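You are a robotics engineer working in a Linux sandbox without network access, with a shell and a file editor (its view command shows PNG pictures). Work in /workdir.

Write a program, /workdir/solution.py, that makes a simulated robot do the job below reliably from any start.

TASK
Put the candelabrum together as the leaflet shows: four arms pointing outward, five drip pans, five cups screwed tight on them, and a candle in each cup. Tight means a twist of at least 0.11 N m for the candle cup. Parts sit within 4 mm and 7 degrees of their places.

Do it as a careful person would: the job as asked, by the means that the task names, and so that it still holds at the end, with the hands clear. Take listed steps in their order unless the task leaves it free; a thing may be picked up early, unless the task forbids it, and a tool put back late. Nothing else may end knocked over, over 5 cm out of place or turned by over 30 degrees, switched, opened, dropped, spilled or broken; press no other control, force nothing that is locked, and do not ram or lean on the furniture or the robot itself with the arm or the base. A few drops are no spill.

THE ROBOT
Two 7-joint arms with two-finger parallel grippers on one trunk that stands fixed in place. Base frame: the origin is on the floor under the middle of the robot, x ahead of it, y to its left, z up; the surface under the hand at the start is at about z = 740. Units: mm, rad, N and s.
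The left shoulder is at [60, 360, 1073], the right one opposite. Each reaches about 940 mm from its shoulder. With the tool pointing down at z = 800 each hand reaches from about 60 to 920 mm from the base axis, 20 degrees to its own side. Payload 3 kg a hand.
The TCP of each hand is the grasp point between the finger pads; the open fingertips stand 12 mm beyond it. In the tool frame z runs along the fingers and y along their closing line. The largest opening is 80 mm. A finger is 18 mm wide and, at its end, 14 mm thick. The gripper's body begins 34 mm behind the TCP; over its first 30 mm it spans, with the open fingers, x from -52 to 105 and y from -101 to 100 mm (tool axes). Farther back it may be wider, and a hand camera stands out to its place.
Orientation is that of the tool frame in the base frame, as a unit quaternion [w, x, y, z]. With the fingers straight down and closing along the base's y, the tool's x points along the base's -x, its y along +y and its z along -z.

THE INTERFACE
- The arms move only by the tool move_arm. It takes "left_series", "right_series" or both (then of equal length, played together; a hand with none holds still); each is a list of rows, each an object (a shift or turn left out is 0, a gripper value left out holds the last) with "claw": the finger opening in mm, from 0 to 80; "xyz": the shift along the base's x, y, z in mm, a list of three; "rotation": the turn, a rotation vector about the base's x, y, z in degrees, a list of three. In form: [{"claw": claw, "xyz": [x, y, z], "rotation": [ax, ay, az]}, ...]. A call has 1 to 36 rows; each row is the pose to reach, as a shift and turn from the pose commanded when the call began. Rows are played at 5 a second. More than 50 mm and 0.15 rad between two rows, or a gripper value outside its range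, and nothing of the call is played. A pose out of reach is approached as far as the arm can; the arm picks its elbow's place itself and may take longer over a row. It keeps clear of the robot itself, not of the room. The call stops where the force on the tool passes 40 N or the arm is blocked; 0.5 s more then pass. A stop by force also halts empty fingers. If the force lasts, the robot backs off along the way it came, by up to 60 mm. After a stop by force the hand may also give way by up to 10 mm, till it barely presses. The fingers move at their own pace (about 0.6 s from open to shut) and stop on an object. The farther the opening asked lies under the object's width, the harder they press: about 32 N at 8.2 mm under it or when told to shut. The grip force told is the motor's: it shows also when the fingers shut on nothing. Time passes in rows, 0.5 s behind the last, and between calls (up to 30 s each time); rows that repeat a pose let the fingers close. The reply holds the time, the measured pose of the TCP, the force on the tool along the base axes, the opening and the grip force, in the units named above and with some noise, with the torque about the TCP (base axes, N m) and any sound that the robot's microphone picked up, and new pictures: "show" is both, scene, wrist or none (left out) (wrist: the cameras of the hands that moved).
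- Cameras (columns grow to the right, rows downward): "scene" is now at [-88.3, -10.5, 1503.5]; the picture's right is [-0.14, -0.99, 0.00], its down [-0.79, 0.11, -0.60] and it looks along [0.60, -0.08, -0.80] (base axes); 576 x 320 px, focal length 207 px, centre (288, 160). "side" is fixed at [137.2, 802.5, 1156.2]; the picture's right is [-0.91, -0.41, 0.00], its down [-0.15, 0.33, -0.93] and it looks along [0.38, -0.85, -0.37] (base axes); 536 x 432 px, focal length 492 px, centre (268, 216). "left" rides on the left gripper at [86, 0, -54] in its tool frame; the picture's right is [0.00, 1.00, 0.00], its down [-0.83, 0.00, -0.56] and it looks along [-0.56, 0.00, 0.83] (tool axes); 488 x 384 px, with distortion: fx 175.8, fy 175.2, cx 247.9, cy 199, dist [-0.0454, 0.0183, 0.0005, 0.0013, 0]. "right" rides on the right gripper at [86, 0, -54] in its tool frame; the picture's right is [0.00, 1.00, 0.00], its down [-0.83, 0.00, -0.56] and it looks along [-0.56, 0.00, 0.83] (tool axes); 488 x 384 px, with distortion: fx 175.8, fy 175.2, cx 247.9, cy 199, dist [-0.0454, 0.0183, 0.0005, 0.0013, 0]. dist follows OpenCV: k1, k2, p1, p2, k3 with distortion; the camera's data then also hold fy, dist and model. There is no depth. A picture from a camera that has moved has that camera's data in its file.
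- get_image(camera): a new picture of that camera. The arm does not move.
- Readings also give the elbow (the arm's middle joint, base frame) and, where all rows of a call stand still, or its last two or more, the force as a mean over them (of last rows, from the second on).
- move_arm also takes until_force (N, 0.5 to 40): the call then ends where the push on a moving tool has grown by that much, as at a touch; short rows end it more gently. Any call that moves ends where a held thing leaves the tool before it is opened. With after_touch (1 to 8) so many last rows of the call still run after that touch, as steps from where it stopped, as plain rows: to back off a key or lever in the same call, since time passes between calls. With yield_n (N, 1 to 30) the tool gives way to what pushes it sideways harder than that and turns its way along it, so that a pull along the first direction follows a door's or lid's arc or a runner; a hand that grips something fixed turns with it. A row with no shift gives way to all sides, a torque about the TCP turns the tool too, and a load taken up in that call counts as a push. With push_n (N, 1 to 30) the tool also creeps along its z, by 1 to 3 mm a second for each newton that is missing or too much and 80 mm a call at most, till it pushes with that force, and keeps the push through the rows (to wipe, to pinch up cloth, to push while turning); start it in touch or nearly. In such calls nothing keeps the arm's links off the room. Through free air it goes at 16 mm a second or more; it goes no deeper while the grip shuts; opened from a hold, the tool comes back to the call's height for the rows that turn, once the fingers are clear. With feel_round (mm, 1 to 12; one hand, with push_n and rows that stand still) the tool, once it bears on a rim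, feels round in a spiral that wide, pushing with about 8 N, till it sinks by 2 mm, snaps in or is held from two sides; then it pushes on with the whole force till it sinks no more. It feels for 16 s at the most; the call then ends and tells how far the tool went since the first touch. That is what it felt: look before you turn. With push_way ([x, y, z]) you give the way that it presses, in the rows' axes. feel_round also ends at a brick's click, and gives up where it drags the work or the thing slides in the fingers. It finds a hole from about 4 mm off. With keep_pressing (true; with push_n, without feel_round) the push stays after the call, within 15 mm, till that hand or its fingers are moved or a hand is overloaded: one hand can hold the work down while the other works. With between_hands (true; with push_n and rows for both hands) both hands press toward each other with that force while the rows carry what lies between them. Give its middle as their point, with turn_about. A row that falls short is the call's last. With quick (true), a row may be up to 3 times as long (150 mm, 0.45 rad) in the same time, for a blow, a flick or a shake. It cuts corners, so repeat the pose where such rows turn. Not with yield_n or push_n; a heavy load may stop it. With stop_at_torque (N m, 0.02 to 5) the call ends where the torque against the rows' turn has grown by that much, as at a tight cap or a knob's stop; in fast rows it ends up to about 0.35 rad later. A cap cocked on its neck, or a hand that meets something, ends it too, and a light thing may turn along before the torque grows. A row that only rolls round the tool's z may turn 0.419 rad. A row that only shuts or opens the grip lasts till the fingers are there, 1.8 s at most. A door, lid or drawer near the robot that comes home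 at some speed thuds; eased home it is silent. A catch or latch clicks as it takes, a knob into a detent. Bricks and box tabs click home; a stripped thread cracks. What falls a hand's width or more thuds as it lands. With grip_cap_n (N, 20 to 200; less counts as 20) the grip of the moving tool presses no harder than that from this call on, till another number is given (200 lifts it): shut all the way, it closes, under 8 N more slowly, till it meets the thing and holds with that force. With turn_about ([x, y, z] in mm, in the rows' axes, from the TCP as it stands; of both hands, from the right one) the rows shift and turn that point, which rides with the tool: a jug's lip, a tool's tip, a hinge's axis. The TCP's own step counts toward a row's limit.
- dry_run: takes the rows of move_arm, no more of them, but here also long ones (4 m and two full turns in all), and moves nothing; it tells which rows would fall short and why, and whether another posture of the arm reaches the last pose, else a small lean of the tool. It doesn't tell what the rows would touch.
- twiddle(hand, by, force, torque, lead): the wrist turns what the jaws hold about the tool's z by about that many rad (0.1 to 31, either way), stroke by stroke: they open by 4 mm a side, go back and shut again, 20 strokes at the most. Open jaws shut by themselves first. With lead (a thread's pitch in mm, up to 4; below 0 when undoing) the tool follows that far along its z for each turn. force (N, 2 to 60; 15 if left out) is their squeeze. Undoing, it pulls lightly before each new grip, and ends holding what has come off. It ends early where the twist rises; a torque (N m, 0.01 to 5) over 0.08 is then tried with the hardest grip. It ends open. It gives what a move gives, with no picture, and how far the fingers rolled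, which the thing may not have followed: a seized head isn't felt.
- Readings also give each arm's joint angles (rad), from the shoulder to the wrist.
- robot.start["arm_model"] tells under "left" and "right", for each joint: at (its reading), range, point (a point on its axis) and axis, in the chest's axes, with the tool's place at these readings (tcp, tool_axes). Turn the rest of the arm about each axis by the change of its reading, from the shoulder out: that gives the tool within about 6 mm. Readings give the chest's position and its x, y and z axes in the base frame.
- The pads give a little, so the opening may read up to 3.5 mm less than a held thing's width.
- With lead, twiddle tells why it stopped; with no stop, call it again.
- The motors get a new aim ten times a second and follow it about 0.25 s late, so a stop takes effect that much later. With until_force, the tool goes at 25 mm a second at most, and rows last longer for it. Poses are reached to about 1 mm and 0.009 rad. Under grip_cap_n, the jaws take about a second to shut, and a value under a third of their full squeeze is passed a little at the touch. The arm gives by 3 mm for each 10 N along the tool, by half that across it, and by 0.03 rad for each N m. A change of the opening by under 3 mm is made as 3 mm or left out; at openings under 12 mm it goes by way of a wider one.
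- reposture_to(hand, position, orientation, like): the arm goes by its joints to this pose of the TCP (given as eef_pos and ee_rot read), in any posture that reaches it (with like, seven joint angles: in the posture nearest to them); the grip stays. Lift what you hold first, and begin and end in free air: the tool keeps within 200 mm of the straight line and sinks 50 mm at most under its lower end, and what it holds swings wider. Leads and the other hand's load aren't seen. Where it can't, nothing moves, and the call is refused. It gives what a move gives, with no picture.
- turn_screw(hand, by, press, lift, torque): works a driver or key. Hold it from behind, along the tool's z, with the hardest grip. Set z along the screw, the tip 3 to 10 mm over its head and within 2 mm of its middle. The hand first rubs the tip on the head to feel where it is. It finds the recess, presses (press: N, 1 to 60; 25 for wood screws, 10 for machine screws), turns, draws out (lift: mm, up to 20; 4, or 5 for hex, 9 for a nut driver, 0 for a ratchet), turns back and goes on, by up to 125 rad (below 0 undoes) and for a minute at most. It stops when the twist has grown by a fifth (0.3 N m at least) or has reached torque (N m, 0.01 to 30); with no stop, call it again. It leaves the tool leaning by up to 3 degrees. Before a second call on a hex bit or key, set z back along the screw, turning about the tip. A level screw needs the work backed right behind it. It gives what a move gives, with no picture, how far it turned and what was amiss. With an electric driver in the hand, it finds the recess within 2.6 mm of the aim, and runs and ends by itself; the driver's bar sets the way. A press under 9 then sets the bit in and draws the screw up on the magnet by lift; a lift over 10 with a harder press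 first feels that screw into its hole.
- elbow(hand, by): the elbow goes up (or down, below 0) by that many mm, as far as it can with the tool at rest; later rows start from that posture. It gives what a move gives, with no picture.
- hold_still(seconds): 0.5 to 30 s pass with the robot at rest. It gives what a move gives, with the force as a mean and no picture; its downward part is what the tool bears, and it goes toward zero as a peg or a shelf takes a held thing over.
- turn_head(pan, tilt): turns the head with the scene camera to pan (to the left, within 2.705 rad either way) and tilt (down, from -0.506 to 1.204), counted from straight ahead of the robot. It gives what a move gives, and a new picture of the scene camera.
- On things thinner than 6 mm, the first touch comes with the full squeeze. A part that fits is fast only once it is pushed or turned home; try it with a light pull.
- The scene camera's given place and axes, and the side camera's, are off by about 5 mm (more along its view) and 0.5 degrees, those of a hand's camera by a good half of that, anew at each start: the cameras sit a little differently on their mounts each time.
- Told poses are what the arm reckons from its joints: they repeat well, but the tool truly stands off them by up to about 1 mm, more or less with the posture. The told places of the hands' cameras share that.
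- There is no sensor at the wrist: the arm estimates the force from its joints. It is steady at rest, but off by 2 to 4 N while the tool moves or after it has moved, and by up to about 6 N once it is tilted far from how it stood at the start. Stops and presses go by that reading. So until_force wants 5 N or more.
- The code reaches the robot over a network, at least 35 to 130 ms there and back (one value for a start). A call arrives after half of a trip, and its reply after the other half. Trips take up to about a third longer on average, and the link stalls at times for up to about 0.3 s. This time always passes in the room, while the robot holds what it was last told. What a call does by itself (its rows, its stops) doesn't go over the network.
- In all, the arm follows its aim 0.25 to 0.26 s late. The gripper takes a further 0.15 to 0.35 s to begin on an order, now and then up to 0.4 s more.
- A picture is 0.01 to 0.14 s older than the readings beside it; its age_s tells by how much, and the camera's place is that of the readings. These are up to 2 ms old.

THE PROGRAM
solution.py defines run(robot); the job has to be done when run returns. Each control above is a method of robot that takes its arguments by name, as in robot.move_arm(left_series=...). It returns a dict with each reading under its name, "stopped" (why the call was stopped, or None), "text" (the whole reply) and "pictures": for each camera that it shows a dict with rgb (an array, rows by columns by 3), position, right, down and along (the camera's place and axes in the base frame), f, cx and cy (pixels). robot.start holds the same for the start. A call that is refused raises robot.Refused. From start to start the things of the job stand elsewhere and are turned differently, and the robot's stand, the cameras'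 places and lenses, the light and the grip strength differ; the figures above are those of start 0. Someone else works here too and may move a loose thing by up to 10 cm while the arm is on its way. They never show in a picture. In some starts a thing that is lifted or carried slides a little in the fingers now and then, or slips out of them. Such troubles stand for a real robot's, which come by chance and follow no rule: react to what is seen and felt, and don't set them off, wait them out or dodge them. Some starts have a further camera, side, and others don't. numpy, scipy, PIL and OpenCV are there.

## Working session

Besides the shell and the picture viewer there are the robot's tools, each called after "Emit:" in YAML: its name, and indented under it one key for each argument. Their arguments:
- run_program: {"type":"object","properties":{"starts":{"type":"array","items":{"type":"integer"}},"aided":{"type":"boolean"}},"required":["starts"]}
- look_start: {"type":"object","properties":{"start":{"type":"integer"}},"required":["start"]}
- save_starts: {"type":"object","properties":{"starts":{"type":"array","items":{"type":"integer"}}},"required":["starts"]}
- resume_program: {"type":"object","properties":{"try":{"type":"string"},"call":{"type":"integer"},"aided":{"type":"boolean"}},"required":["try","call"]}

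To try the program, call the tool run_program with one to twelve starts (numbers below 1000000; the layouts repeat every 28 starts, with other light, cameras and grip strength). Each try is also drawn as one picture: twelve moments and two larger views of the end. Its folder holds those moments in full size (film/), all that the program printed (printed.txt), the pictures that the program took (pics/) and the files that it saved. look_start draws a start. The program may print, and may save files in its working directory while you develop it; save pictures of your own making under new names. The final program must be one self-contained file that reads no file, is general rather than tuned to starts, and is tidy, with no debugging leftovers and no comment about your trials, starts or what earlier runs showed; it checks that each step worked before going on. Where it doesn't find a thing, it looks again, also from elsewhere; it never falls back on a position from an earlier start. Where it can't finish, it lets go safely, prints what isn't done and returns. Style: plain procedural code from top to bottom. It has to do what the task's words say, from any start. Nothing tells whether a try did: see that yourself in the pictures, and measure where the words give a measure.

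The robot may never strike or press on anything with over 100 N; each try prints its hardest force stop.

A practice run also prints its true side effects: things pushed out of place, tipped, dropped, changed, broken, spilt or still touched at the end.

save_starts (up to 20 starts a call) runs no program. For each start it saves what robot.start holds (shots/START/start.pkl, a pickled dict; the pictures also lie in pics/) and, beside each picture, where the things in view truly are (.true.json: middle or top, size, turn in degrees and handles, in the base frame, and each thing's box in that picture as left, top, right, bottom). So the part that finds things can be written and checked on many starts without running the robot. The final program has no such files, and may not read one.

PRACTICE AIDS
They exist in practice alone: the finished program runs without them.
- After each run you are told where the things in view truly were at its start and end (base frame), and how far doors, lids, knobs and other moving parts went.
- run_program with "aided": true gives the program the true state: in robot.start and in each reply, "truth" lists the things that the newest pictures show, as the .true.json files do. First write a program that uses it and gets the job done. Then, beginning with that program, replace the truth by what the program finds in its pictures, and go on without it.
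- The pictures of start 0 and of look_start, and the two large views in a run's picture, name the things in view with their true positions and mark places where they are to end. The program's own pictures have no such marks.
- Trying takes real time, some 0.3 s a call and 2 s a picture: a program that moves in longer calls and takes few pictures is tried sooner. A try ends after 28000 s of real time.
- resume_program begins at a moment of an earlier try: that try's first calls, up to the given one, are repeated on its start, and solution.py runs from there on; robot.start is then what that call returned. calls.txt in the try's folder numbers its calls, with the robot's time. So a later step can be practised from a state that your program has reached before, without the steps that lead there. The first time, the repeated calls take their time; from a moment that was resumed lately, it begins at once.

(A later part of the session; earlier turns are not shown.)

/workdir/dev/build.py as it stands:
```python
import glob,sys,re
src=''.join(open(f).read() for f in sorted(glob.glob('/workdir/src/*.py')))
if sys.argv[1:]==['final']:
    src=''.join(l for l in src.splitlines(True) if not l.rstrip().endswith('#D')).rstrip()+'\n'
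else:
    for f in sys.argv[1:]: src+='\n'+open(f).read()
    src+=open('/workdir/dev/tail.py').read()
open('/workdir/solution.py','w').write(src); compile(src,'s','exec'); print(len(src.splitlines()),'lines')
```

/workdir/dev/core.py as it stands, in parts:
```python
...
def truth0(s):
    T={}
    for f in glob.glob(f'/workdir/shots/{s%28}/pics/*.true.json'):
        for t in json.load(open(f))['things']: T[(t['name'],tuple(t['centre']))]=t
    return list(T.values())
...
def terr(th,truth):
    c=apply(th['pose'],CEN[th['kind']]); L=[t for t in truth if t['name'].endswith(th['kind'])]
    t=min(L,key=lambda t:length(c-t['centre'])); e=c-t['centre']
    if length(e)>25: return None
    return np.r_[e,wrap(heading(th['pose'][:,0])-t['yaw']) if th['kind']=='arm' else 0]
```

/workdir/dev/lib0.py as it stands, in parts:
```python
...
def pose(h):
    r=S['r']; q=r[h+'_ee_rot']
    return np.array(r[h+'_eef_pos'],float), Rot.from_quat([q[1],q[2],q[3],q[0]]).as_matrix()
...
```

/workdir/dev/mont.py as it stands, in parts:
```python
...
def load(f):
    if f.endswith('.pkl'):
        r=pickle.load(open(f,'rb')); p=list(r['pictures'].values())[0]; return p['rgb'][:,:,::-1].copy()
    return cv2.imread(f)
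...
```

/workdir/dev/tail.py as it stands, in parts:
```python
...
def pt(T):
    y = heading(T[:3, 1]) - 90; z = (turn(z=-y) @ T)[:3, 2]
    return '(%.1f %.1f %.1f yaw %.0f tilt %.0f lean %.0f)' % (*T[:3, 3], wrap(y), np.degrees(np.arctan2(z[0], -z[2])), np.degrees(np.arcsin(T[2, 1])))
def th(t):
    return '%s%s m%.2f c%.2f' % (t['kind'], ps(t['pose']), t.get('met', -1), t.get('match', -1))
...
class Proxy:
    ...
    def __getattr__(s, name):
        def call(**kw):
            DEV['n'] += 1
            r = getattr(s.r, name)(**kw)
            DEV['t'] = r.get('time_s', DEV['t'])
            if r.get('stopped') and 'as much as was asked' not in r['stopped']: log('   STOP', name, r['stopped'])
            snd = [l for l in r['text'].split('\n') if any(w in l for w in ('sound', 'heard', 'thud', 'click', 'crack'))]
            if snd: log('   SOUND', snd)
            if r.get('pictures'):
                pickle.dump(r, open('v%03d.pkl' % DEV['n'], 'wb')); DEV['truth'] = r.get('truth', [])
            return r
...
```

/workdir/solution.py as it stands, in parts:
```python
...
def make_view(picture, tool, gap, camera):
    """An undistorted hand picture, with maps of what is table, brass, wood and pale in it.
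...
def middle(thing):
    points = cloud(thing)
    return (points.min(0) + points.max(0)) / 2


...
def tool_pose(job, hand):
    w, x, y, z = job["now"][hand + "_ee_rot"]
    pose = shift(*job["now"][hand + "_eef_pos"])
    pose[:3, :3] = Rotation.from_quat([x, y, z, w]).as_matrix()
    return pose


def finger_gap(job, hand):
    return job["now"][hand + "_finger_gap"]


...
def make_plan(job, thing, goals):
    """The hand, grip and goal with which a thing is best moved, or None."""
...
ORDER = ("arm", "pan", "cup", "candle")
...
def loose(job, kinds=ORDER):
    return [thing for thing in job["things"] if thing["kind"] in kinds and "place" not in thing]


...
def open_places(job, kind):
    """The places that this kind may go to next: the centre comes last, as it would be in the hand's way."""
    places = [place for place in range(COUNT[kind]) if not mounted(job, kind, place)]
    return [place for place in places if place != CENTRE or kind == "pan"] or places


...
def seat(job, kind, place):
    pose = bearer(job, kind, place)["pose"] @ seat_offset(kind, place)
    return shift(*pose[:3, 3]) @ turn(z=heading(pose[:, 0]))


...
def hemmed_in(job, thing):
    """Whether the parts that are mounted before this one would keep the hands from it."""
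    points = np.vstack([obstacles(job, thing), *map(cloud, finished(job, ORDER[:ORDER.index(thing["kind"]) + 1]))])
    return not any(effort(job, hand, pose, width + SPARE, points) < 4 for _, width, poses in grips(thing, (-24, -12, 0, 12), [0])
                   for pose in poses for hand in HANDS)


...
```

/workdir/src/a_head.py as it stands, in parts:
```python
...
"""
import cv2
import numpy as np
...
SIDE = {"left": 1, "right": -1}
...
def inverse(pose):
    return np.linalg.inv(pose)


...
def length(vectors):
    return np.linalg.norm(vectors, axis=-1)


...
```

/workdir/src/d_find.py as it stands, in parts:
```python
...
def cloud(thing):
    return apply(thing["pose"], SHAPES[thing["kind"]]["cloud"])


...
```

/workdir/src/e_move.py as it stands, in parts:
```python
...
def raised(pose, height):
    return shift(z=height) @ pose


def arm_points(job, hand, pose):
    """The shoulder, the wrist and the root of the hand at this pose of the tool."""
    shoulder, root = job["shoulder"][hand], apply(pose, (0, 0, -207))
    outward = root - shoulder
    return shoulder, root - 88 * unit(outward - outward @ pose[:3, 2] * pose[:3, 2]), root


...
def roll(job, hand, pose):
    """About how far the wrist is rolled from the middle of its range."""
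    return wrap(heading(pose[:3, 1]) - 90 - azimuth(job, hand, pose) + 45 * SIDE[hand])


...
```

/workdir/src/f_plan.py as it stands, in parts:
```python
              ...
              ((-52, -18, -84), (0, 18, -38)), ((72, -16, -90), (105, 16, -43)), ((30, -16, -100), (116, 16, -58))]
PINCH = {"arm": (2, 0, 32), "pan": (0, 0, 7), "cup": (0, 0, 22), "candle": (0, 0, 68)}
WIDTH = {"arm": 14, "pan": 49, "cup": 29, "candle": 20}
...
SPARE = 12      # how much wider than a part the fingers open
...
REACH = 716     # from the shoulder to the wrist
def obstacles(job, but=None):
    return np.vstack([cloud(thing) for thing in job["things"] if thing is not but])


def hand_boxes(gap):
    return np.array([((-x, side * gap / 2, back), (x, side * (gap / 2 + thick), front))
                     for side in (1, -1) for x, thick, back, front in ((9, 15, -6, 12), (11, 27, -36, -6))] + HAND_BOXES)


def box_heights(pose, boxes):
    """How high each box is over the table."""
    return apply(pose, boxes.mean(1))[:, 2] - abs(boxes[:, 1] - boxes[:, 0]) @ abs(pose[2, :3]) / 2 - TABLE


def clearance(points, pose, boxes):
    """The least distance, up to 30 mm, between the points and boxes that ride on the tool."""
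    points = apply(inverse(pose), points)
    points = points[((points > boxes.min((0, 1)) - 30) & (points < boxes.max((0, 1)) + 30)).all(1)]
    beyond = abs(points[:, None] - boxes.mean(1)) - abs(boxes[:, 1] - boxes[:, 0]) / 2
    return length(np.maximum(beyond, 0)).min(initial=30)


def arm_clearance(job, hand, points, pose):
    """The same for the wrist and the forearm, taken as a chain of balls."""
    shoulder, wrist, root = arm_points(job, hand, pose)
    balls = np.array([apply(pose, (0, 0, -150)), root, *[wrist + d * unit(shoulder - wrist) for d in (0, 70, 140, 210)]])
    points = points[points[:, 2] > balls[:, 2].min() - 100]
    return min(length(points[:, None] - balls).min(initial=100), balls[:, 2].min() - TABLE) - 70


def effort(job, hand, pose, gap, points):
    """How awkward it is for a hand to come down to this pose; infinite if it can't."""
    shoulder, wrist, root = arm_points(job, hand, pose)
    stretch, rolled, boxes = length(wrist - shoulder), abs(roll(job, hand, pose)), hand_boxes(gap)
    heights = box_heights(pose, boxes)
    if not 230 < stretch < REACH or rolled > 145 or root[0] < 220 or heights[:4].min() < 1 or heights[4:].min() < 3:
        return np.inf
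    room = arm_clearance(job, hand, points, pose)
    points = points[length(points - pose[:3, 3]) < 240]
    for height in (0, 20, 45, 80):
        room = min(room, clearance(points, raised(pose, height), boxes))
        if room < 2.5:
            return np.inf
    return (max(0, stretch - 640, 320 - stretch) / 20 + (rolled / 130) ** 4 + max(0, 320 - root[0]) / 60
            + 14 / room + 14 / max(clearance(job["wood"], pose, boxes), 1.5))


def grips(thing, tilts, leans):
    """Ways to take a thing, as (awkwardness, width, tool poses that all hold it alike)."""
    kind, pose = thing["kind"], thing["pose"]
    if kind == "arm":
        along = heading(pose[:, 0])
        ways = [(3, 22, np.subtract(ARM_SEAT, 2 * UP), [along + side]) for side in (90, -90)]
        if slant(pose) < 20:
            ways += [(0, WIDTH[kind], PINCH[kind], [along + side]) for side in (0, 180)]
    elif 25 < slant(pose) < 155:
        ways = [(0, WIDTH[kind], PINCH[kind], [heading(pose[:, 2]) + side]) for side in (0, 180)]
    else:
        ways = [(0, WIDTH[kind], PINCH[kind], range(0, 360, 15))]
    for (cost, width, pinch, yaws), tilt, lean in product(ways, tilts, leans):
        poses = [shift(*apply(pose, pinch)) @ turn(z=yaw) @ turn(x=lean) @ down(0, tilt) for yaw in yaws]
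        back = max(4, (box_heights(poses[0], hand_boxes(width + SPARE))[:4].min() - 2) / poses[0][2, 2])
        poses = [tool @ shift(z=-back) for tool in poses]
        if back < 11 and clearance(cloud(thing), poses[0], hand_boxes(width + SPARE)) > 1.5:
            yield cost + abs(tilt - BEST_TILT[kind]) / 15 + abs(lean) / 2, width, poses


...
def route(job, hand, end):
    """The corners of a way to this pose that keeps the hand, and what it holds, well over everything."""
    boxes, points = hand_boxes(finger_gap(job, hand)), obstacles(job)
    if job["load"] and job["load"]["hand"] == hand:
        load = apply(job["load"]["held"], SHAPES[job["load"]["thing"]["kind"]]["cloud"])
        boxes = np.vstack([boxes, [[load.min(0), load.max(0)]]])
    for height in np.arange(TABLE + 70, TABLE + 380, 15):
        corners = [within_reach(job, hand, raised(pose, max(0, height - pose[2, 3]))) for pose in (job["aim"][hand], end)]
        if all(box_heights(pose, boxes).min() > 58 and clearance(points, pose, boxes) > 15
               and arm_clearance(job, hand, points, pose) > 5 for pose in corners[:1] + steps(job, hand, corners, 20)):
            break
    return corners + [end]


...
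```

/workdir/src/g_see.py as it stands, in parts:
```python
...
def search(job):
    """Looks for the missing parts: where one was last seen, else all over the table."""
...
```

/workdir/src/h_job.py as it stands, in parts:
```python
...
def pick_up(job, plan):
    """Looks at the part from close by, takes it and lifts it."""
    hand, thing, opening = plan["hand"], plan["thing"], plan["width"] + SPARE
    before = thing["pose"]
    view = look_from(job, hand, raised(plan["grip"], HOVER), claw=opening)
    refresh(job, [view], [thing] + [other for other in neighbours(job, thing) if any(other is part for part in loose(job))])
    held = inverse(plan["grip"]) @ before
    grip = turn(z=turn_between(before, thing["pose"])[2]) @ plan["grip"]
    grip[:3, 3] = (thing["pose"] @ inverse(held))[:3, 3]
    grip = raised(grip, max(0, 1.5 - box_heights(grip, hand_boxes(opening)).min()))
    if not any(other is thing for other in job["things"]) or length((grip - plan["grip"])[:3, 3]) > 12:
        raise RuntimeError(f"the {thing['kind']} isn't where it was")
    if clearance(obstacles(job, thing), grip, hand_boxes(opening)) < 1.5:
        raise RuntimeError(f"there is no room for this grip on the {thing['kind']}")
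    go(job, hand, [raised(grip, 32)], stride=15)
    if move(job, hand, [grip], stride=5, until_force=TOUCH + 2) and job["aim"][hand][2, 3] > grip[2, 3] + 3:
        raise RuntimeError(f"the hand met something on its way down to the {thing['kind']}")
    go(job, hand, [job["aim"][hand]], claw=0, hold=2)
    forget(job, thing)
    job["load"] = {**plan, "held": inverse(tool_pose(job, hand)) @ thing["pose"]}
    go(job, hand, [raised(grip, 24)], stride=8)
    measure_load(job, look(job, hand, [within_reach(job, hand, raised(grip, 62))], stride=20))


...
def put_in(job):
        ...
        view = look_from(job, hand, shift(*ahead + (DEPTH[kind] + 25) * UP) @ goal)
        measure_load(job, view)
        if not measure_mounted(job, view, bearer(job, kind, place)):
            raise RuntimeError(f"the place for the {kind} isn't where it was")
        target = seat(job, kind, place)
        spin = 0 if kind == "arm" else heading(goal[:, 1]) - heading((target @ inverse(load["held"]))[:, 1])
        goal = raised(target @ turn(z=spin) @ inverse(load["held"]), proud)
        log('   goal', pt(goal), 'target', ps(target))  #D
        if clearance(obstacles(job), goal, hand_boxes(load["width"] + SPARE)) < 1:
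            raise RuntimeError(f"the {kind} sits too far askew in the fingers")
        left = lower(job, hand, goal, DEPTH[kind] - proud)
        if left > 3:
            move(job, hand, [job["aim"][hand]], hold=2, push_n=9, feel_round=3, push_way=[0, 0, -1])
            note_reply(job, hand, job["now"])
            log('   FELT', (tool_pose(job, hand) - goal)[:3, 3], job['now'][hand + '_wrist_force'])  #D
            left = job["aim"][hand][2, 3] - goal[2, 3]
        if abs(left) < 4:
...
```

Emit:
run_program:
  starts: [0,1]
  aided: true

```text
start 0: the program crashed; ended at 67 s after 24 calls; force stops 0; side effects: none; picture: runs/009_start0/film.png
truly, at the start (base frame, mm): candelabrum arm middle [551.0, 19.0, 761.0], turned 164.0 degrees; candelabrum arm middle [646.0, -182.0, 761.0], turned -19.0 degrees; candelabrum arm middle [349.0, 202.0, 766.0], turned -86.0 degrees; candelabrum arm middle [366.0, -260.0, 761.0], turned -87.0 degrees; drip pan middle [670.0, 209.0, 746.0], turned 144.0 degrees; short candle middle [330.0, -471.0, 790.0], turned -89.0 degrees; drip pan middle [394.0, 363.0, 746.0], turned -18.0 degrees; short candle middle [383.0, -469.0, 790.0], turned -89.0 degrees; drip pan middle [381.0, -150.0, 746.0], turned 98.0 degrees; short candle middle [436.0, -468.0, 790.0], turned -89.0 degrees; drip pan middle [513.0, 296.0, 746.0], turned 72.0 degrees; short candle middle [489.0, -467.0, 790.0], turned -89.0 degrees; drip pan middle [641.0, 97.0, 746.0], turned 6.0 degrees; short candle middle [542.0, -466.0, 790.0], turned -89.0 degrees; candle cup middle [296.0, -116.0, 756.0], turned -146.0 degrees; candle cup middle [615.0, -356.0, 756.0], turned 118.0 degrees
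truly, at the end (base frame, mm): candelabrum arm middle [551.0, 19.0, 761.0], turned 164.0 degrees; candelabrum arm middle [646.0, -182.0, 761.0], turned -19.0 degrees; candelabrum arm middle [349.0, 202.0, 766.0], turned -86.0 degrees; candelabrum arm middle [366.0, -260.0, 761.0], turned -87.0 degrees; drip pan middle [670.0, 209.0, 746.0], turned 144.0 degrees; short candle middle [330.0, -471.0, 790.0], turned -89.0 degrees; drip pan middle [394.0, 363.0, 746.0], turned -18.0 degrees; short candle middle [383.0, -469.0, 790.0], turned -89.0 degrees; drip pan middle [381.0, -150.0, 746.0], turned 98.0 degrees; short candle middle [436.0, -468.0, 790.0], turned -89.0 degrees; drip pan middle [513.0, 296.0, 746.0], turned 72.0 degrees; short candle middle [489.0, -467.0, 790.0], turned -89.0 degrees; drip pan middle [641.0, 97.0, 746.0], turned 6.0 degrees; short candle middle [542.0, -466.0, 790.0], turned -89.0 degrees; candle cup middle [296.0, -116.0, 756.0], turned -146.0 degrees; candle cup middle [615.0, -356.0, 756.0], turned 118.0 degrees
Traceback (most recent call last):
  File "solution.py", line 1234, in run
    try: _run(Proxy(robot))
         ~~~~^^^^^^^^^^^^^^
  File "solution.py", line 1194, in run
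    if not next_step(job):
           ~~~~~~~~~^^^^^
  File "solution.py", line 1149, in next_step
    near = [thing for thing in loose(job) if length(middle(thing) - centre) < 200 and hemmed_in(job, thing)]
                                                                                      ~~~~~~~~~^^^^^^^^^^^^
  File "solution.py", line 1125, in hemmed_in
    return not any(effort(job, hand, pose, width + SPARE, points) < 4 for _, width, poses in grips(thing, (-24, -12, 0, 12), [0])
               ~~~^^^^^^^^^^^^^^^^^^^^^^^^^^^^^^^^^^^^^^^^^^^^^^^^^^^^^^^^^^^^^^^^^^^^^^^^^^^^^^^^^^^^^^^^^^^^^^^^^^^^^^^^^^^^^^^
  File "solution.py", line 1125, in <genexpr>
    return not any(effort(job, hand, pose, width + SPARE, points) < 4 for _, width, poses in grips(thing, (-24, -12, 0, 12), [0])
                                                                                             ~~~~~^^^^^^^^^^^^^^^^^^^^^^^^^^^^^^^
  File "solution.py", line 682, in grips
    for (cost, width, pinch, yaws), tilt, lean in product(ways, tilts, leans):
                                                  ^^^^^^^
NameError: name 'product' is not defined. Did you mean: 'project'?

start 1: the program crashed; ended at 68 s after 24 calls; force stops 0; side effects: none; picture: runs/009_start1/film.png
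truly, at the start (base frame, mm): candelabrum arm middle [420.0, -278.0, 761.0], turned -44.0 degrees; candelabrum arm middle [570.0, -315.0, 761.0], turned 18.0 degrees; candelabrum arm middle [436.0, 140.0, 761.0], turned 21.0 degrees; candelabrum arm middle [764.0, -107.0, 761.0], turned 141.0 degrees; drip pan middle [471.0, -98.0, 746.0], turned 170.0 degrees; short candle middle [479.0, -502.0, 790.0], turned -86.0 degrees; drip pan middle [510.0, 260.0, 746.0], turned 61.0 degrees; short candle middle [531.0, -498.0, 790.0], turned -86.0 degrees; drip pan middle [698.0, 192.0, 746.0], turned -106.0 degrees; short candle middle [584.0, -495.0, 790.0], turned -86.0 degrees; drip pan middle [791.0, 92.0, 746.0], turned 88.0 degrees; short candle middle [637.0, -491.0, 790.0], turned -86.0 degrees; drip pan middle [690.0, 302.0, 746.0], turned -136.0 degrees; short candle middle [690.0, -487.0, 790.0], turned -86.0 degrees; candle cup middle [607.0, -630.0, 756.0], turned 55.0 degrees; candle cup middle [488.0, -165.0, 756.0], turned 34.0 degrees
truly, at the end (base frame, mm): candelabrum arm middle [420.0, -278.0, 761.0], turned -44.0 degrees; candelabrum arm middle [570.0, -315.0, 761.0], turned 18.0 degrees; candelabrum arm middle [436.0, 140.0, 761.0], turned 21.0 degrees; candelabrum arm middle [764.0, -107.0, 761.0], turned 141.0 degrees; drip pan middle [471.0, -98.0, 746.0], turned 170.0 degrees; short candle middle [479.0, -502.0, 790.0], turned -86.0 degrees; drip pan middle [510.0, 260.0, 746.0], turned 61.0 degrees; short candle middle [531.0, -498.0, 790.0], turned -86.0 degrees; drip pan middle [698.0, 192.0, 746.0], turned -106.0 degrees; short candle middle [584.0, -495.0, 790.0], turned -86.0 degrees; drip pan middle [791.0, 92.0, 746.0], turned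 88.0 degrees; short candle middle [637.0, -491.0, 790.0], turned -86.0 degrees; drip pan middle [690.0, 302.0, 746.0], turned -136.0 degrees; short candle middle [690.0, -487.0, 790.0], turned -86.0 degrees; candle cup middle [607.0, -630.0, 756.0], turned 55.0 degrees; candle cup middle [488.0, -165.0, 756.0], turned 34.0 degrees
Traceback (most recent call last):
  File "solution.py", line 1234, in run
    try: _run(Proxy(robot))
         ~~~~^^^^^^^^^^^^^^
  File "solution.py", line 1194, in run
    if not next_step(job):
           ~~~~~~~~~^^^^^
  File "solution.py", line 1149, in next_step
    near = [thing for thing in loose(job) if length(middle(thing) - centre) < 200 and hemmed_in(job, thing)]
                                                                                      ~~~~~~~~~^^^^^^^^^^^^
  File "solution.py", line 1125, in hemmed_in
    return not any(effort(job, hand, pose, width + SPARE, points) < 4 for _, width, poses in grips(thing, (-24, -12, 0, 12), [0])
               ~~~^^^^^^^^^^^^^^^^^^^^^^^^^^^^^^^^^^^^^^^^^^^^^^^^^^^^^^^^^^^^^^^^^^^^^^^^^^^^^^^^^^^^^^^^^^^^^^^^^^^^^^^^^^^^^^^
  File "solution.py", line 1125, in <genexpr>
    return not any(effort(job, hand, pose, width + SPARE, points) < 4 for _, width, poses in grips(thing, (-24, -12, 0, 12), [0])
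                                                                                             ~~~~~^^^^^^^^^^^^^^^^^^^^^^^^^^^^^^^
  File "solution.py", line 682, in grips
    for (cost, width, pinch, yaws), tilt, lean in product(ways, tilts, leans):
                                                  ^^^^^^^
NameError: name 'product' is not defined. Did you mean: 'project'?
```

```bash
cd /workdir && sed -i 's/^import cv2$/import re\nfrom itertools import product\n\nimport cv2/' src/a_head.py && cat runs/009_start0/log.txt; wc -l src/*; python3 -m pyflakes solution.py 2>&1 | head -3
cat >> dev/core.py <<'E'
_t=open('/workdir/dev/tail.py').read()
exec(_t[:_t.index('def log')])
QUIET=False
def log(*a):
    if not QUIET: print(*a)
def checkpoint(job): pass
def lv(d,n,job):
    r=pickle.load(open(f'{d}/v{n:03d}.pkl','rb')); h=list(r['pictures'])[0]; j={'now':r}
    v=make_view(r['pictures'][h],tool_pose(j,h),finger_gap(j,h),job['cameras'][h]); v['truth']=r.get('truth'); v['hand']=h
    return v
def lj(d,n=9999):
    f=max((f for f in glob.glob(d+'/job*.pkl') if int(f.split('job')[-1][:-4])<=n),key=lambda f:int(f.split('job')[-1][:-4]))
    return pickle.load(open(f,'rb'))
E
cat > dev/a.py <<'E'
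exec(open('/workdir/dev/core.py').read())
reaches=lambda *a:True
for s in (0,1):
    job=lj(f'runs/009_start{s}')
    for t in loose(job):
        e=terr(t,truth0(s)); t0=time.time(); hm=hemmed_in(job,t); print(th(t),e,hm,'%.1f'%(time.time()-t0))
    for kind in ORDER:
        for t in sorted(loose(job,[kind]),key=lambda t:-middle(t)[1]):
            t0=time.time(); p=make_plan(job,t,seat_goals)
            if not p: print('none',th(t)); p=dict(place=open_places(job,kind)[0])
            else: print(kind,p['hand'],pt(p['grip']),p['place'],pt(p['goal']),'%.1f'%p['cost'],'%.1fs'%(time.time()-t0))
            t['pose']=seat(job,kind,p['place']); t['place']=p['place']
    break
E
python3 dev/a.py
```

```text
[16 40] cal right (494.8 -100.3 739.9 yaw 44.8 sl 0.0) 0.7010825385314703 [-0.7  -1.34  2.99] [0.01 0.14 0.28]
[24 67] cal left (494.7 -100.8 739.8 yaw 45.1 sl 0.0) 0.7064581011185018 [4.93 2.17 3.81] [ 0.08  0.17 -0.05]
[24 67] ['foot(494.7 -100.8 739.8 yaw 45.1 sl 0.0) m0.50 c0.83', 'leaflet(758.1 -132.0 740.0 yaw -0.3 sl 0.0) m0.58 c0.63'] 2641
[24 67]    found pan(670.0 207.9 736.9 yaw 0.0 sl 0.0) m0.50 c0.91
[24 67]    found pan(642.2 95.0 738.4 yaw 0.0 sl 0.0) m0.49 c0.86
[24 67]    found cup(683.8 -280.6 742.9 yaw 0.0 sl 0.0) m0.46 c0.88
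[24 67]    found cup(310.3 -342.8 741.5 yaw 0.0 sl 0.0) m0.54 c0.79
[24 67]    found arm(601.9 -166.7 740.3 yaw -18.9 sl 2.0) m0.48 c0.85
[24 67]    found arm(362.9 -214.6 738.7 yaw -86.8 sl 0.8) m0.51 c0.79
[24 67]    found cup(614.6 -356.8 741.7 yaw 0.0 sl 0.0) m0.44 c0.86
[24 67]    found pan(394.4 362.7 739.1 yaw 0.0 sl 0.0) m0.53 c0.76
[24 67]    found cup(535.8 -323.4 740.3 yaw 0.0 sl 0.0) m0.44 c0.85
[24 67]    found pan(381.5 -151.1 737.8 yaw 0.0 sl 0.0) m0.53 c0.76
[24 67]    found arm(594.2 1.9 741.0 yaw 163.3 sl 4.2) m0.49 c0.77
[24 67]    found arm(346.4 245.4 741.1 yaw -86.8 sl 3.6) m0.54 c0.69
[24 67]    found candle(541.3 -465.2 745.8 yaw 0.0 sl 0.0) m0.59 c0.64
[24 67]    found candle(487.6 -467.4 746.8 yaw 0.0 sl 0.0) m0.55 c0.68
[24 67]    found pan(511.3 295.1 736.1 yaw 0.0 sl 0.0) m0.48 c0.72
[24 67]    found candle(434.8 -467.8 746.9 yaw 0.0 sl 0.0) m0.53 c0.65
[24 67]    found cup(295.8 -117.6 738.7 yaw 0.0 sl 0.0) m0.50 c0.68
[24 67]    found candle(329.5 -469.9 746.2 yaw 0.0 sl 0.0) m0.54 c0.62
[24 67]    found candle(382.5 -469.0 746.2 yaw 0.0 sl 0.0) m0.51 c0.63
[24 67] END cpu 17
   68 src/a_head.py
  109 src/b_shapes.py
  177 src/c_vision.py
  160 src/d_find.py
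   98 src/e_move.py
  193 src/f_plan.py
  157 src/g_see.py
  242 src/h_job.py
 1204 total
python3.13: No module named pyflakes
pan(670.0 207.9 736.9 yaw 0.0 sl 0.0) m0.50 c0.91 [ 0.02 -1.13 -3.11  0.  ] False 0.0
pan(642.2 95.0 738.4 yaw 0.0 sl 0.0) m0.49 c0.86 [ 1.18 -2.03 -1.61  0.  ] False 0.0
cup(683.8 -280.6 742.9 yaw 0.0 sl 0.0) m0.46 c0.88 None False 0.0
cup(310.3 -342.8 741.5 yaw 0.0 sl 0.0) m0.54 c0.79 None False 0.0
arm(601.9 -166.7 740.3 yaw -18.9 sl 2.0) m0.48 c0.85 [-0.14 -0.29  1.08  0.12] False 0.0
arm(362.9 -214.6 738.7 yaw -86.8 sl 0.8) m0.51 c0.79 [-0.54 -0.86  0.14  0.25] False 0.0
cup(614.6 -356.8 741.7 yaw 0.0 sl 0.0) m0.44 c0.86 [-0.44 -0.81  1.67  0.  ] False 0.0
pan(394.4 362.7 739.1 yaw 0.0 sl 0.0) m0.53 c0.76 [ 0.42 -0.29 -0.9   0.  ] False 0.0
cup(535.8 -323.4 740.3 yaw 0.0 sl 0.0) m0.44 c0.85 None False 0.0
pan(381.5 -151.1 737.8 yaw 0.0 sl 0.0) m0.53 c0.76 [ 0.54 -1.13 -2.16  0.  ] True 0.2
arm(594.2 1.9 741.0 yaw 163.3 sl 4.2) m0.49 c0.77 [-1.27 -2.2   1.15 -0.74] False 0.0
arm(346.4 245.4 741.1 yaw -86.8 sl 3.6) m0.54 c0.69 [ 0.12 -1.01  0.92 -0.81] False 0.0
candle(541.3 -465.2 745.8 yaw 0.0 sl 0.0) m0.59 c0.64 [-0.75  0.8   0.83  0.  ] False 0.0
candle(487.6 -467.4 746.8 yaw 0.0 sl 0.0) m0.55 c0.68 [-1.44 -0.4   1.79  0.  ] False 0.0
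pan(511.3 295.1 736.1 yaw 0.0 sl 0.0) m0.48 c0.72 [-1.73 -0.85 -3.94  0.  ] False 0.0
candle(434.8 -467.8 746.9 yaw 0.0 sl 0.0) m0.53 c0.65 [-1.19  0.23  1.93  0.  ] False 0.0
cup(295.8 -117.6 738.7 yaw 0.0 sl 0.0) m0.50 c0.68 [-0.21 -1.59 -1.27  0.  ] False 0.0
candle(329.5 -469.9 746.2 yaw 0.0 sl 0.0) m0.54 c0.62 [-0.5   1.13  1.18  0.  ] False 0.0
candle(382.5 -469.0 746.2 yaw 0.0 sl 0.0) m0.51 c0.63 [-0.51 -0.01  1.23  0.  ] False 0.0
arm right (346.7 245.4 777.2 yaw 93 tilt 0 lean 0) 2 (478.3 -117.3 837.8 yaw 45 tilt 4 lean -1) 6.9 0.1s
none arm(594.2 1.9 741.0 yaw 163.3 sl 4.2) m0.49 c0.77
arm right (604.7 -168.4 776.3 yaw 161 tilt 5 lean 0) 3 (511.3 -117.2 837.8 yaw 135 tilt 3 lean 1) 7.1 0.4s
arm left (363.0 -217.7 774.6 yaw -87 tilt -10 lean 0) 1 (478.0 -84.2 837.7 yaw 135 tilt -9 lean -0) 13.2 0.3s
pan left (396.4 362.7 755.6 yaw 0 tilt -12 lean 0) 1 (417.7 -25.9 852.3 yaw -85 tilt -12 lean 0) 2.6 1.2s
pan left (511.3 295.1 754.0 yaw -60 tilt 0 lean 0) 2 (417.8 -178.0 853.7 yaw -115 tilt 0 lean -0) 2.8 0.2s
pan left (670.0 207.9 754.0 yaw -60 tilt 0 lean 0) 4 (494.7 -100.8 878.9 yaw -95 tilt 0 lean -0) 2.8 0.1s
pan left (642.7 92.9 755.6 yaw -75 tilt -12 lean 0) 0 (571.7 -25.8 853.0 yaw -90 tilt -12 lean 0) 2.0 0.7s
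none pan(381.5 -151.1 737.8 yaw 0.0 sl 0.0) m0.53 c0.76
cup left (295.8 -117.6 764.7 yaw -165 tilt 0 lean 0) 2 (417.8 -178.0 864.8 yaw -100 tilt 0 lean -0) 4.7 2.0s
cup right (683.8 -280.6 768.9 yaw 15 tilt 0 lean 0) 0 (571.7 -23.6 864.8 yaw 80 tilt 0 lean -0) 4.2 0.8s
cup right (535.8 -323.4 766.3 yaw 30 tilt 0 lean 0) 3 (571.9 -177.8 864.8 yaw 65 tilt 0 lean 0) 4.2 1.1s
cup left (310.3 -342.8 767.5 yaw -120 tilt 0 lean 0) 1 (417.5 -23.9 864.8 yaw -85 tilt 0 lean 0) 5.6 0.6s
cup right (614.6 -356.8 767.7 yaw 30 tilt 0 lean 0) 4 (494.7 -100.8 890.8 yaw 75 tilt 0 lean 0) 4.2 0.5s
candle right (541.3 -465.2 817.8 yaw 30 tilt 0 lean 0) 3 (571.9 -177.8 924.8 yaw 65 tilt 0 lean 0) 1.9 0.7s
candle right (487.6 -467.4 818.8 yaw 15 tilt 0 lean 0) 0 (571.7 -23.6 924.8 yaw 80 tilt 0 lean -0) 1.9 0.6s
candle right (434.8 -467.8 818.9 yaw -15 tilt 0 lean 0) 1 (417.5 -23.9 924.8 yaw 80 tilt 0 lean -0) 2.6 0.4s
candle right (384.1 -468.6 817.9 yaw 15 tilt -24 lean 0) 2 (418.1 -176.4 924.4 yaw 80 tilt -24 lean 0) 3.5 0.3s
candle right (331.1 -470.3 817.8 yaw -15 tilt -24 lean 0) 4 (495.3 -99.3 950.4 yaw 70 tilt -24 lean 0) 4.6 0.3s
```

```bash
cd /workdir && cat > dev/a.py <<'E'
exec(open('/workdir/dev/core.py').read())
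job=lj(f'runs/009_start0')
t=loose(job,['arm'])[0]
for c,w,P in grips(t,(-24,-18,-12,-6,0,6,12,18),[0]):
    if w>20: continue
    held=inverse(P[0])@t['pose']; g=seat(job,'arm',2)@inverse(held); B=hand_boxes(26)
    print(pt(P[0]),pt(g),np.array([clearance(cloud(job['foot']),g,B[i:i+1]) for i in range(len(B))]),'%.1f'%clearance(cloud(t),P[0],B),box_heights(P[0],B).min())
E
python3 dev/a.py
```

```text
(606.0 -168.9 775.9 yaw -19 tilt -24 lean 0) (477.5 -118.3 837.5 yaw -135 tilt -22 lean -1) [ 1.68 10.86  2.48 10.63 17.97 25.98 30.   30.   30.  ] 6.0 21.29687394197674
(605.6 -168.7 776.1 yaw -19 tilt -18 lean 0) (477.8 -118.0 837.6 yaw -135 tilt -16 lean -1) [ 2.    9.87  2.71  9.67 13.54 22.5  28.83 30.   30.  ] 6.0 21.876262311063897
(605.2 -168.6 776.2 yaw -19 tilt -12 lean 0) (478.1 -117.7 837.7 yaw -135 tilt -10 lean -1) [ 1.98  9.1   2.94  8.93  9.09 19.21 25.55 30.   27.21] 6.0 22.569481367569438
(604.8 -168.5 776.2 yaw -19 tilt -6 lean 0) (478.4 -117.4 837.8 yaw -135 tilt -4 lean -1) [ 2.73  8.41  3.7   7.97  4.71 16.07 22.3  30.   24.15] 6.1 23.36893605844466
(604.4 -168.3 776.3 yaw -19 tilt 0 lean 0) (478.6 -117.1 837.8 yaw -135 tilt 2 lean -1) [ 3.45  7.05  4.08  6.05  0.63 13.35 19.15 30.   22.21] 6.1 24.265867390799713
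(604.0 -168.2 776.2 yaw -19 tilt 6 lean 0) (478.9 -116.8 837.7 yaw -135 tilt 8 lean -1) [ 2.73  5.13  3.41  4.27  0.   11.08 15.41 30.   21.77] 6.1 23.36893605844466
(603.6 -168.1 776.2 yaw -19 tilt 12 lean 0) (479.2 -116.5 837.7 yaw -135 tilt 14 lean -1) [ 1.89  3.84  2.64  2.84  0.    9.27 10.99 30.   22.75] 6.1 22.569481367569438
(603.2 -167.9 776.1 yaw -19 tilt 18 lean 0) (479.5 -116.2 837.6 yaw -135 tilt 20 lean -1) [ 1.07  2.9   1.84  1.84  0.    7.96  6.46 30.   24.89] 6.1 21.876262311063897
(602.9 -167.8 775.9 yaw 161 tilt -24 lean 0) (479.8 -116.0 837.4 yaw 45 tilt -26 lean 1) [ 1.81  1.83  1.38  2.7   0.    7.15  0.   30.   30.  ] 6.0 21.29687394197674
(603.2 -167.9 776.1 yaw 161 tilt -18 lean 0) (479.5 -116.2 837.6 yaw 45 tilt -20 lean 1) [ 1.84  1.84  1.07  2.9   0.    7.96  0.   30.   30.  ] 6.1 21.876262311063897
(603.6 -168.1 776.2 yaw 161 tilt -12 lean 0) (479.2 -116.5 837.7 yaw 45 tilt -14 lean 1) [ 2.64  2.84  1.89  3.84  0.    9.27  0.   30.   30.  ] 6.1 22.569481367569438
(604.0 -168.2 776.2 yaw 161 tilt -6 lean 0) (478.9 -116.8 837.7 yaw 45 tilt -8 lean 1) [ 3.41  4.27  2.73  5.13  0.   11.08  0.   30.   30.  ] 6.1 23.36893605844466
(604.4 -168.3 776.3 yaw 161 tilt 0 lean 0) (478.6 -117.1 837.8 yaw 45 tilt -2 lean 1) [ 4.08  6.05  3.45  7.05  0.63 13.35  1.35 30.   30.  ] 6.1 24.265867390799713
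(604.8 -168.5 776.2 yaw 161 tilt 6 lean 0) (478.4 -117.4 837.8 yaw 45 tilt 4 lean 1) [ 3.7   7.97  2.73  8.41  4.71 16.07  4.07 30.   30.  ] 6.1 23.36893605844466
(605.2 -168.6 776.2 yaw 161 tilt 12 lean 0) (478.1 -117.7 837.7 yaw 45 tilt 10 lean 1) [ 2.94  8.93  1.98  9.1   9.09 19.21  7.21 30.   30.  ] 6.0 22.569481367569438
(605.6 -168.7 776.1 yaw 161 tilt 18 lean 0) (477.8 -118.0 837.6 yaw 45 tilt 16 lean 1) [ 2.71  9.67  2.    9.87 13.54 22.5  10.5  30.   30.  ] 6.0 21.876262311063897
```

```bash
cd /workdir && cat > dev/ed.py <<'E'
import glob
def sub(a,b):
    fs=[f for f in glob.glob('/workdir/src/*.py') if a in open(f).read()]
    assert len(fs)==1 and open(fs[0]).read().count(a)==1,(fs,a)
    s=open(fs[0]).read(); open(fs[0],'w').write(s.replace(a,b))
def fn(text):
    import re
    name=re.match(r'\s*def (\w+)',text).group(1)
    for f in glob.glob('/workdir/src/*.py'):
        s=open(f).read(); m=re.search(r'^def %s\(.*?(?=\n\n\n|\Z)'%name,s,re.S|re.M)
        if m: open(f,'w').write(s[:m.start()]+text.strip('\n')+s[m.end():]); return
    assert 0,name
E
python3 - <<'E'
exec(open('/workdir/dev/ed.py').read())
sub('(2, 0, 32)','(2, 0, 33.5)')
fn('''
def effort(job, hand, pose, gap, points):
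    """How awkward it is for a hand to come down to this pose; infinite if it can't."""
    shoulder, wrist, root = arm_points(job, hand, pose)
    stretch, rolled, boxes = length(wrist - shoulder), abs(roll(job, hand, pose)), hand_boxes(gap)
    heights = box_heights(pose, boxes)
    if not 230 < stretch < REACH or rolled > 145 or root[0] < 220 or heights[:4].min() < 1 or heights[4:].min() < 3:
        return np.inf
    room = arm_clearance(job, hand, points, pose)
    points = points[length(points - pose[:3, 3]) < 240]
    for height in (0, 20, 45, 80):
        room = np.minimum(room, clearances(points, raised(pose, height), boxes))
        if room.min() < 2:
            return np.inf
    across = max(0, -100 - SIDE[hand] * root[1])
    return (max(0, stretch - 640, 320 - stretch) / 20 + (rolled / 130) ** 4 + (max(0, 320 - root[0]) + across) / 80
            + 5 / room[:4].min() + 10 / room[4:].min() + 10 / max(clearances(job["wood"], pose, boxes).min(), 1.5))
''')
sub('def clearance(points, pose, boxes):\n    """The least distance, up to 30 mm, between the points and boxes that ride on the tool."""','def clearances(points, pose, boxes):\n    """How far, up to 30 mm, each of these boxes on the tool is from the points."""')
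sub('.min(initial=30)','.min(0, initial=30)')
sub('clearance(cloud(thing), poses[0], hand_boxes(width + SPARE))','clearances(cloud(thing), poses[0], hand_boxes(width + SPARE)).min()')
sub('clearance(points, pose, boxes) > 15','clearances(points, pose, boxes).min() > 15')
sub('clearance(obstacles(job, thing), grip, hand_boxes(opening))','clearances(obstacles(job, thing), grip, hand_boxes(opening)).min()')
sub('clearance(obstacles(job), goal, hand_boxes(load["width"] + SPARE)) < 1','clearances(obstacles(job), goal, hand_boxes(load["width"] + SPARE)).min() < 0.5')
E
python3 dev/build.py
```

```text
1239 lines
```

Emit:
run_program:
  starts: [0,1]
  aided: true

```text
start 0: the program ran to its end; ended at 1448 s after 425 calls; force stops 0; side effects: none; picture: runs/010_start0/film.png
truly, at the start (base frame, mm): candelabrum arm middle [551.0, 19.0, 761.0], turned 164.0 degrees; candelabrum arm middle [646.0, -182.0, 761.0], turned -19.0 degrees; candelabrum arm middle [349.0, 202.0, 766.0], turned -86.0 degrees; candelabrum arm middle [366.0, -260.0, 761.0], turned -87.0 degrees; drip pan middle [670.0, 209.0, 746.0], turned 144.0 degrees; short candle middle [330.0, -471.0, 790.0], turned -89.0 degrees; drip pan middle [394.0, 363.0, 746.0], turned -18.0 degrees; short candle middle [383.0, -469.0, 790.0], turned -89.0 degrees; drip pan middle [381.0, -150.0, 746.0], turned 98.0 degrees; short candle middle [436.0, -468.0, 790.0], turned -89.0 degrees; drip pan middle [513.0, 296.0, 746.0], turned 72.0 degrees; short candle middle [489.0, -467.0, 790.0], turned -89.0 degrees; drip pan middle [641.0, 97.0, 746.0], turned 6.0 degrees; short candle middle [542.0, -466.0, 790.0], turned -89.0 degrees; candle cup middle [296.0, -116.0, 756.0],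 turned -146.0 degrees; candle cup middle [615.0, -356.0, 756.0], turned 118.0 degrees
truly, at the end (base frame, mm): candelabrum arm middle [447.0, -53.0, 824.0], turned 135.0 degrees; candelabrum arm middle [542.0, -148.0, 824.0], turned -45.0 degrees; candelabrum arm middle [447.0, -148.0, 824.0], turned -135.0 degrees; candelabrum arm middle [542.0, -52.0, 824.0], turned 45.0 degrees; drip pan middle [572.0, -23.0, 840.0], turned 93.0 degrees; short candle middle [330.0, -471.0, 790.0], turned -89.0 degrees; drip pan middle [417.0, -22.0, 840.0], turned -103.0 degrees; short candle middle [383.0, -469.0, 790.0], turned -89.0 degrees; drip pan middle [417.0, -179.0, 840.0], turned 82.0 degrees; short candle middle [436.0, -468.0, 790.0], turned -89.0 degrees; drip pan middle [573.0, -177.0, 840.0], turned 151.0 degrees; short candle middle [489.0, -467.0, 790.0], turned -89.0 degrees; drip pan middle [494.0, -101.0, 868.0], turned -69.0 degrees; short candle middle [542.0, -466.0, 790.0], turned -89.0 degrees; candle cup middle [571.0, -22.0, 853.0], turned 70.0 degrees; candle cup middle [615.0, -356.0, 756.0], turned 118.0 degrees
{'arm': 0, 'pan': 0, 'cup': 3, 'candle': 4} 7

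start 1: the program ran to its end; ended at 670 s after 310 calls; force stops 0; side effects: drip pan on the floor; candle cup on the floor; drip pan on the floor; picture: runs/010_start1/film.png
truly, at the start (base frame, mm): candelabrum arm middle [420.0, -278.0, 761.0], turned -44.0 degrees; candelabrum arm middle [570.0, -315.0, 761.0], turned 18.0 degrees; candelabrum arm middle [436.0, 140.0, 761.0], turned 21.0 degrees; candelabrum arm middle [764.0, -107.0, 761.0], turned 141.0 degrees; drip pan middle [471.0, -98.0, 746.0], turned 170.0 degrees; short candle middle [479.0, -502.0, 790.0], turned -86.0 degrees; drip pan middle [510.0, 260.0, 746.0], turned 61.0 degrees; short candle middle [531.0, -498.0, 790.0], turned -86.0 degrees; drip pan middle [698.0, 192.0, 746.0], turned -106.0 degrees; short candle middle [584.0, -495.0, 790.0], turned -86.0 degrees; drip pan middle [791.0, 92.0, 746.0], turned 88.0 degrees; short candle middle [637.0, -491.0, 790.0], turned -86.0 degrees; drip pan middle [690.0, 302.0, 746.0], turned -136.0 degrees; short candle middle [690.0, -487.0, 790.0], turned -86.0 degrees; candle cup middle [607.0, -630.0, 756.0], turned 55.0 degrees; candle cup middle [488.0, -165.0, 756.0], turned 34.0 degrees
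truly, at the end (base frame, mm): candelabrum arm middle [547.0, -103.0, 824.0], turned 135.0 degrees; candelabrum arm middle [642.0, -102.0, 824.0], turned 45.0 degrees; candelabrum arm middle [547.0, -198.0, 824.0], turned -135.0 degrees; candelabrum arm middle [643.0, -198.0, 824.0], turned -45.0 degrees; drip pan middle [435.0, -103.0, 6.0], turned 26.0 degrees; short candle middle [479.0, -502.0, 790.0], turned -86.0 degrees; drip pan middle [518.0, -73.0, 840.0], turned 35.0 degrees; short candle middle [531.0, -498.0, 790.0], turned -86.0 degrees; drip pan middle [671.0, -73.0, 840.0], turned 153.0 degrees; short candle middle [584.0, -495.0, 790.0], turned -86.0 degrees; drip pan middle [596.0, -151.0, 868.0], turned 47.0 degrees; short candle middle [637.0, -491.0, 790.0], turned -86.0 degrees; drip pan middle [343.0, -206.0, 6.0], turned 128.0 degrees; short candle middle [690.0, -487.0, 790.0], turned -86.0 degrees; candle cup middle [607.0, -630.0, 756.0], turned 55.0 degrees; candle cup middle [311.0, -276.0, 14.0], turned -49.0 degrees
{'arm': 0, 'pan': 2, 'cup': 4, 'candle': 4} 7
```

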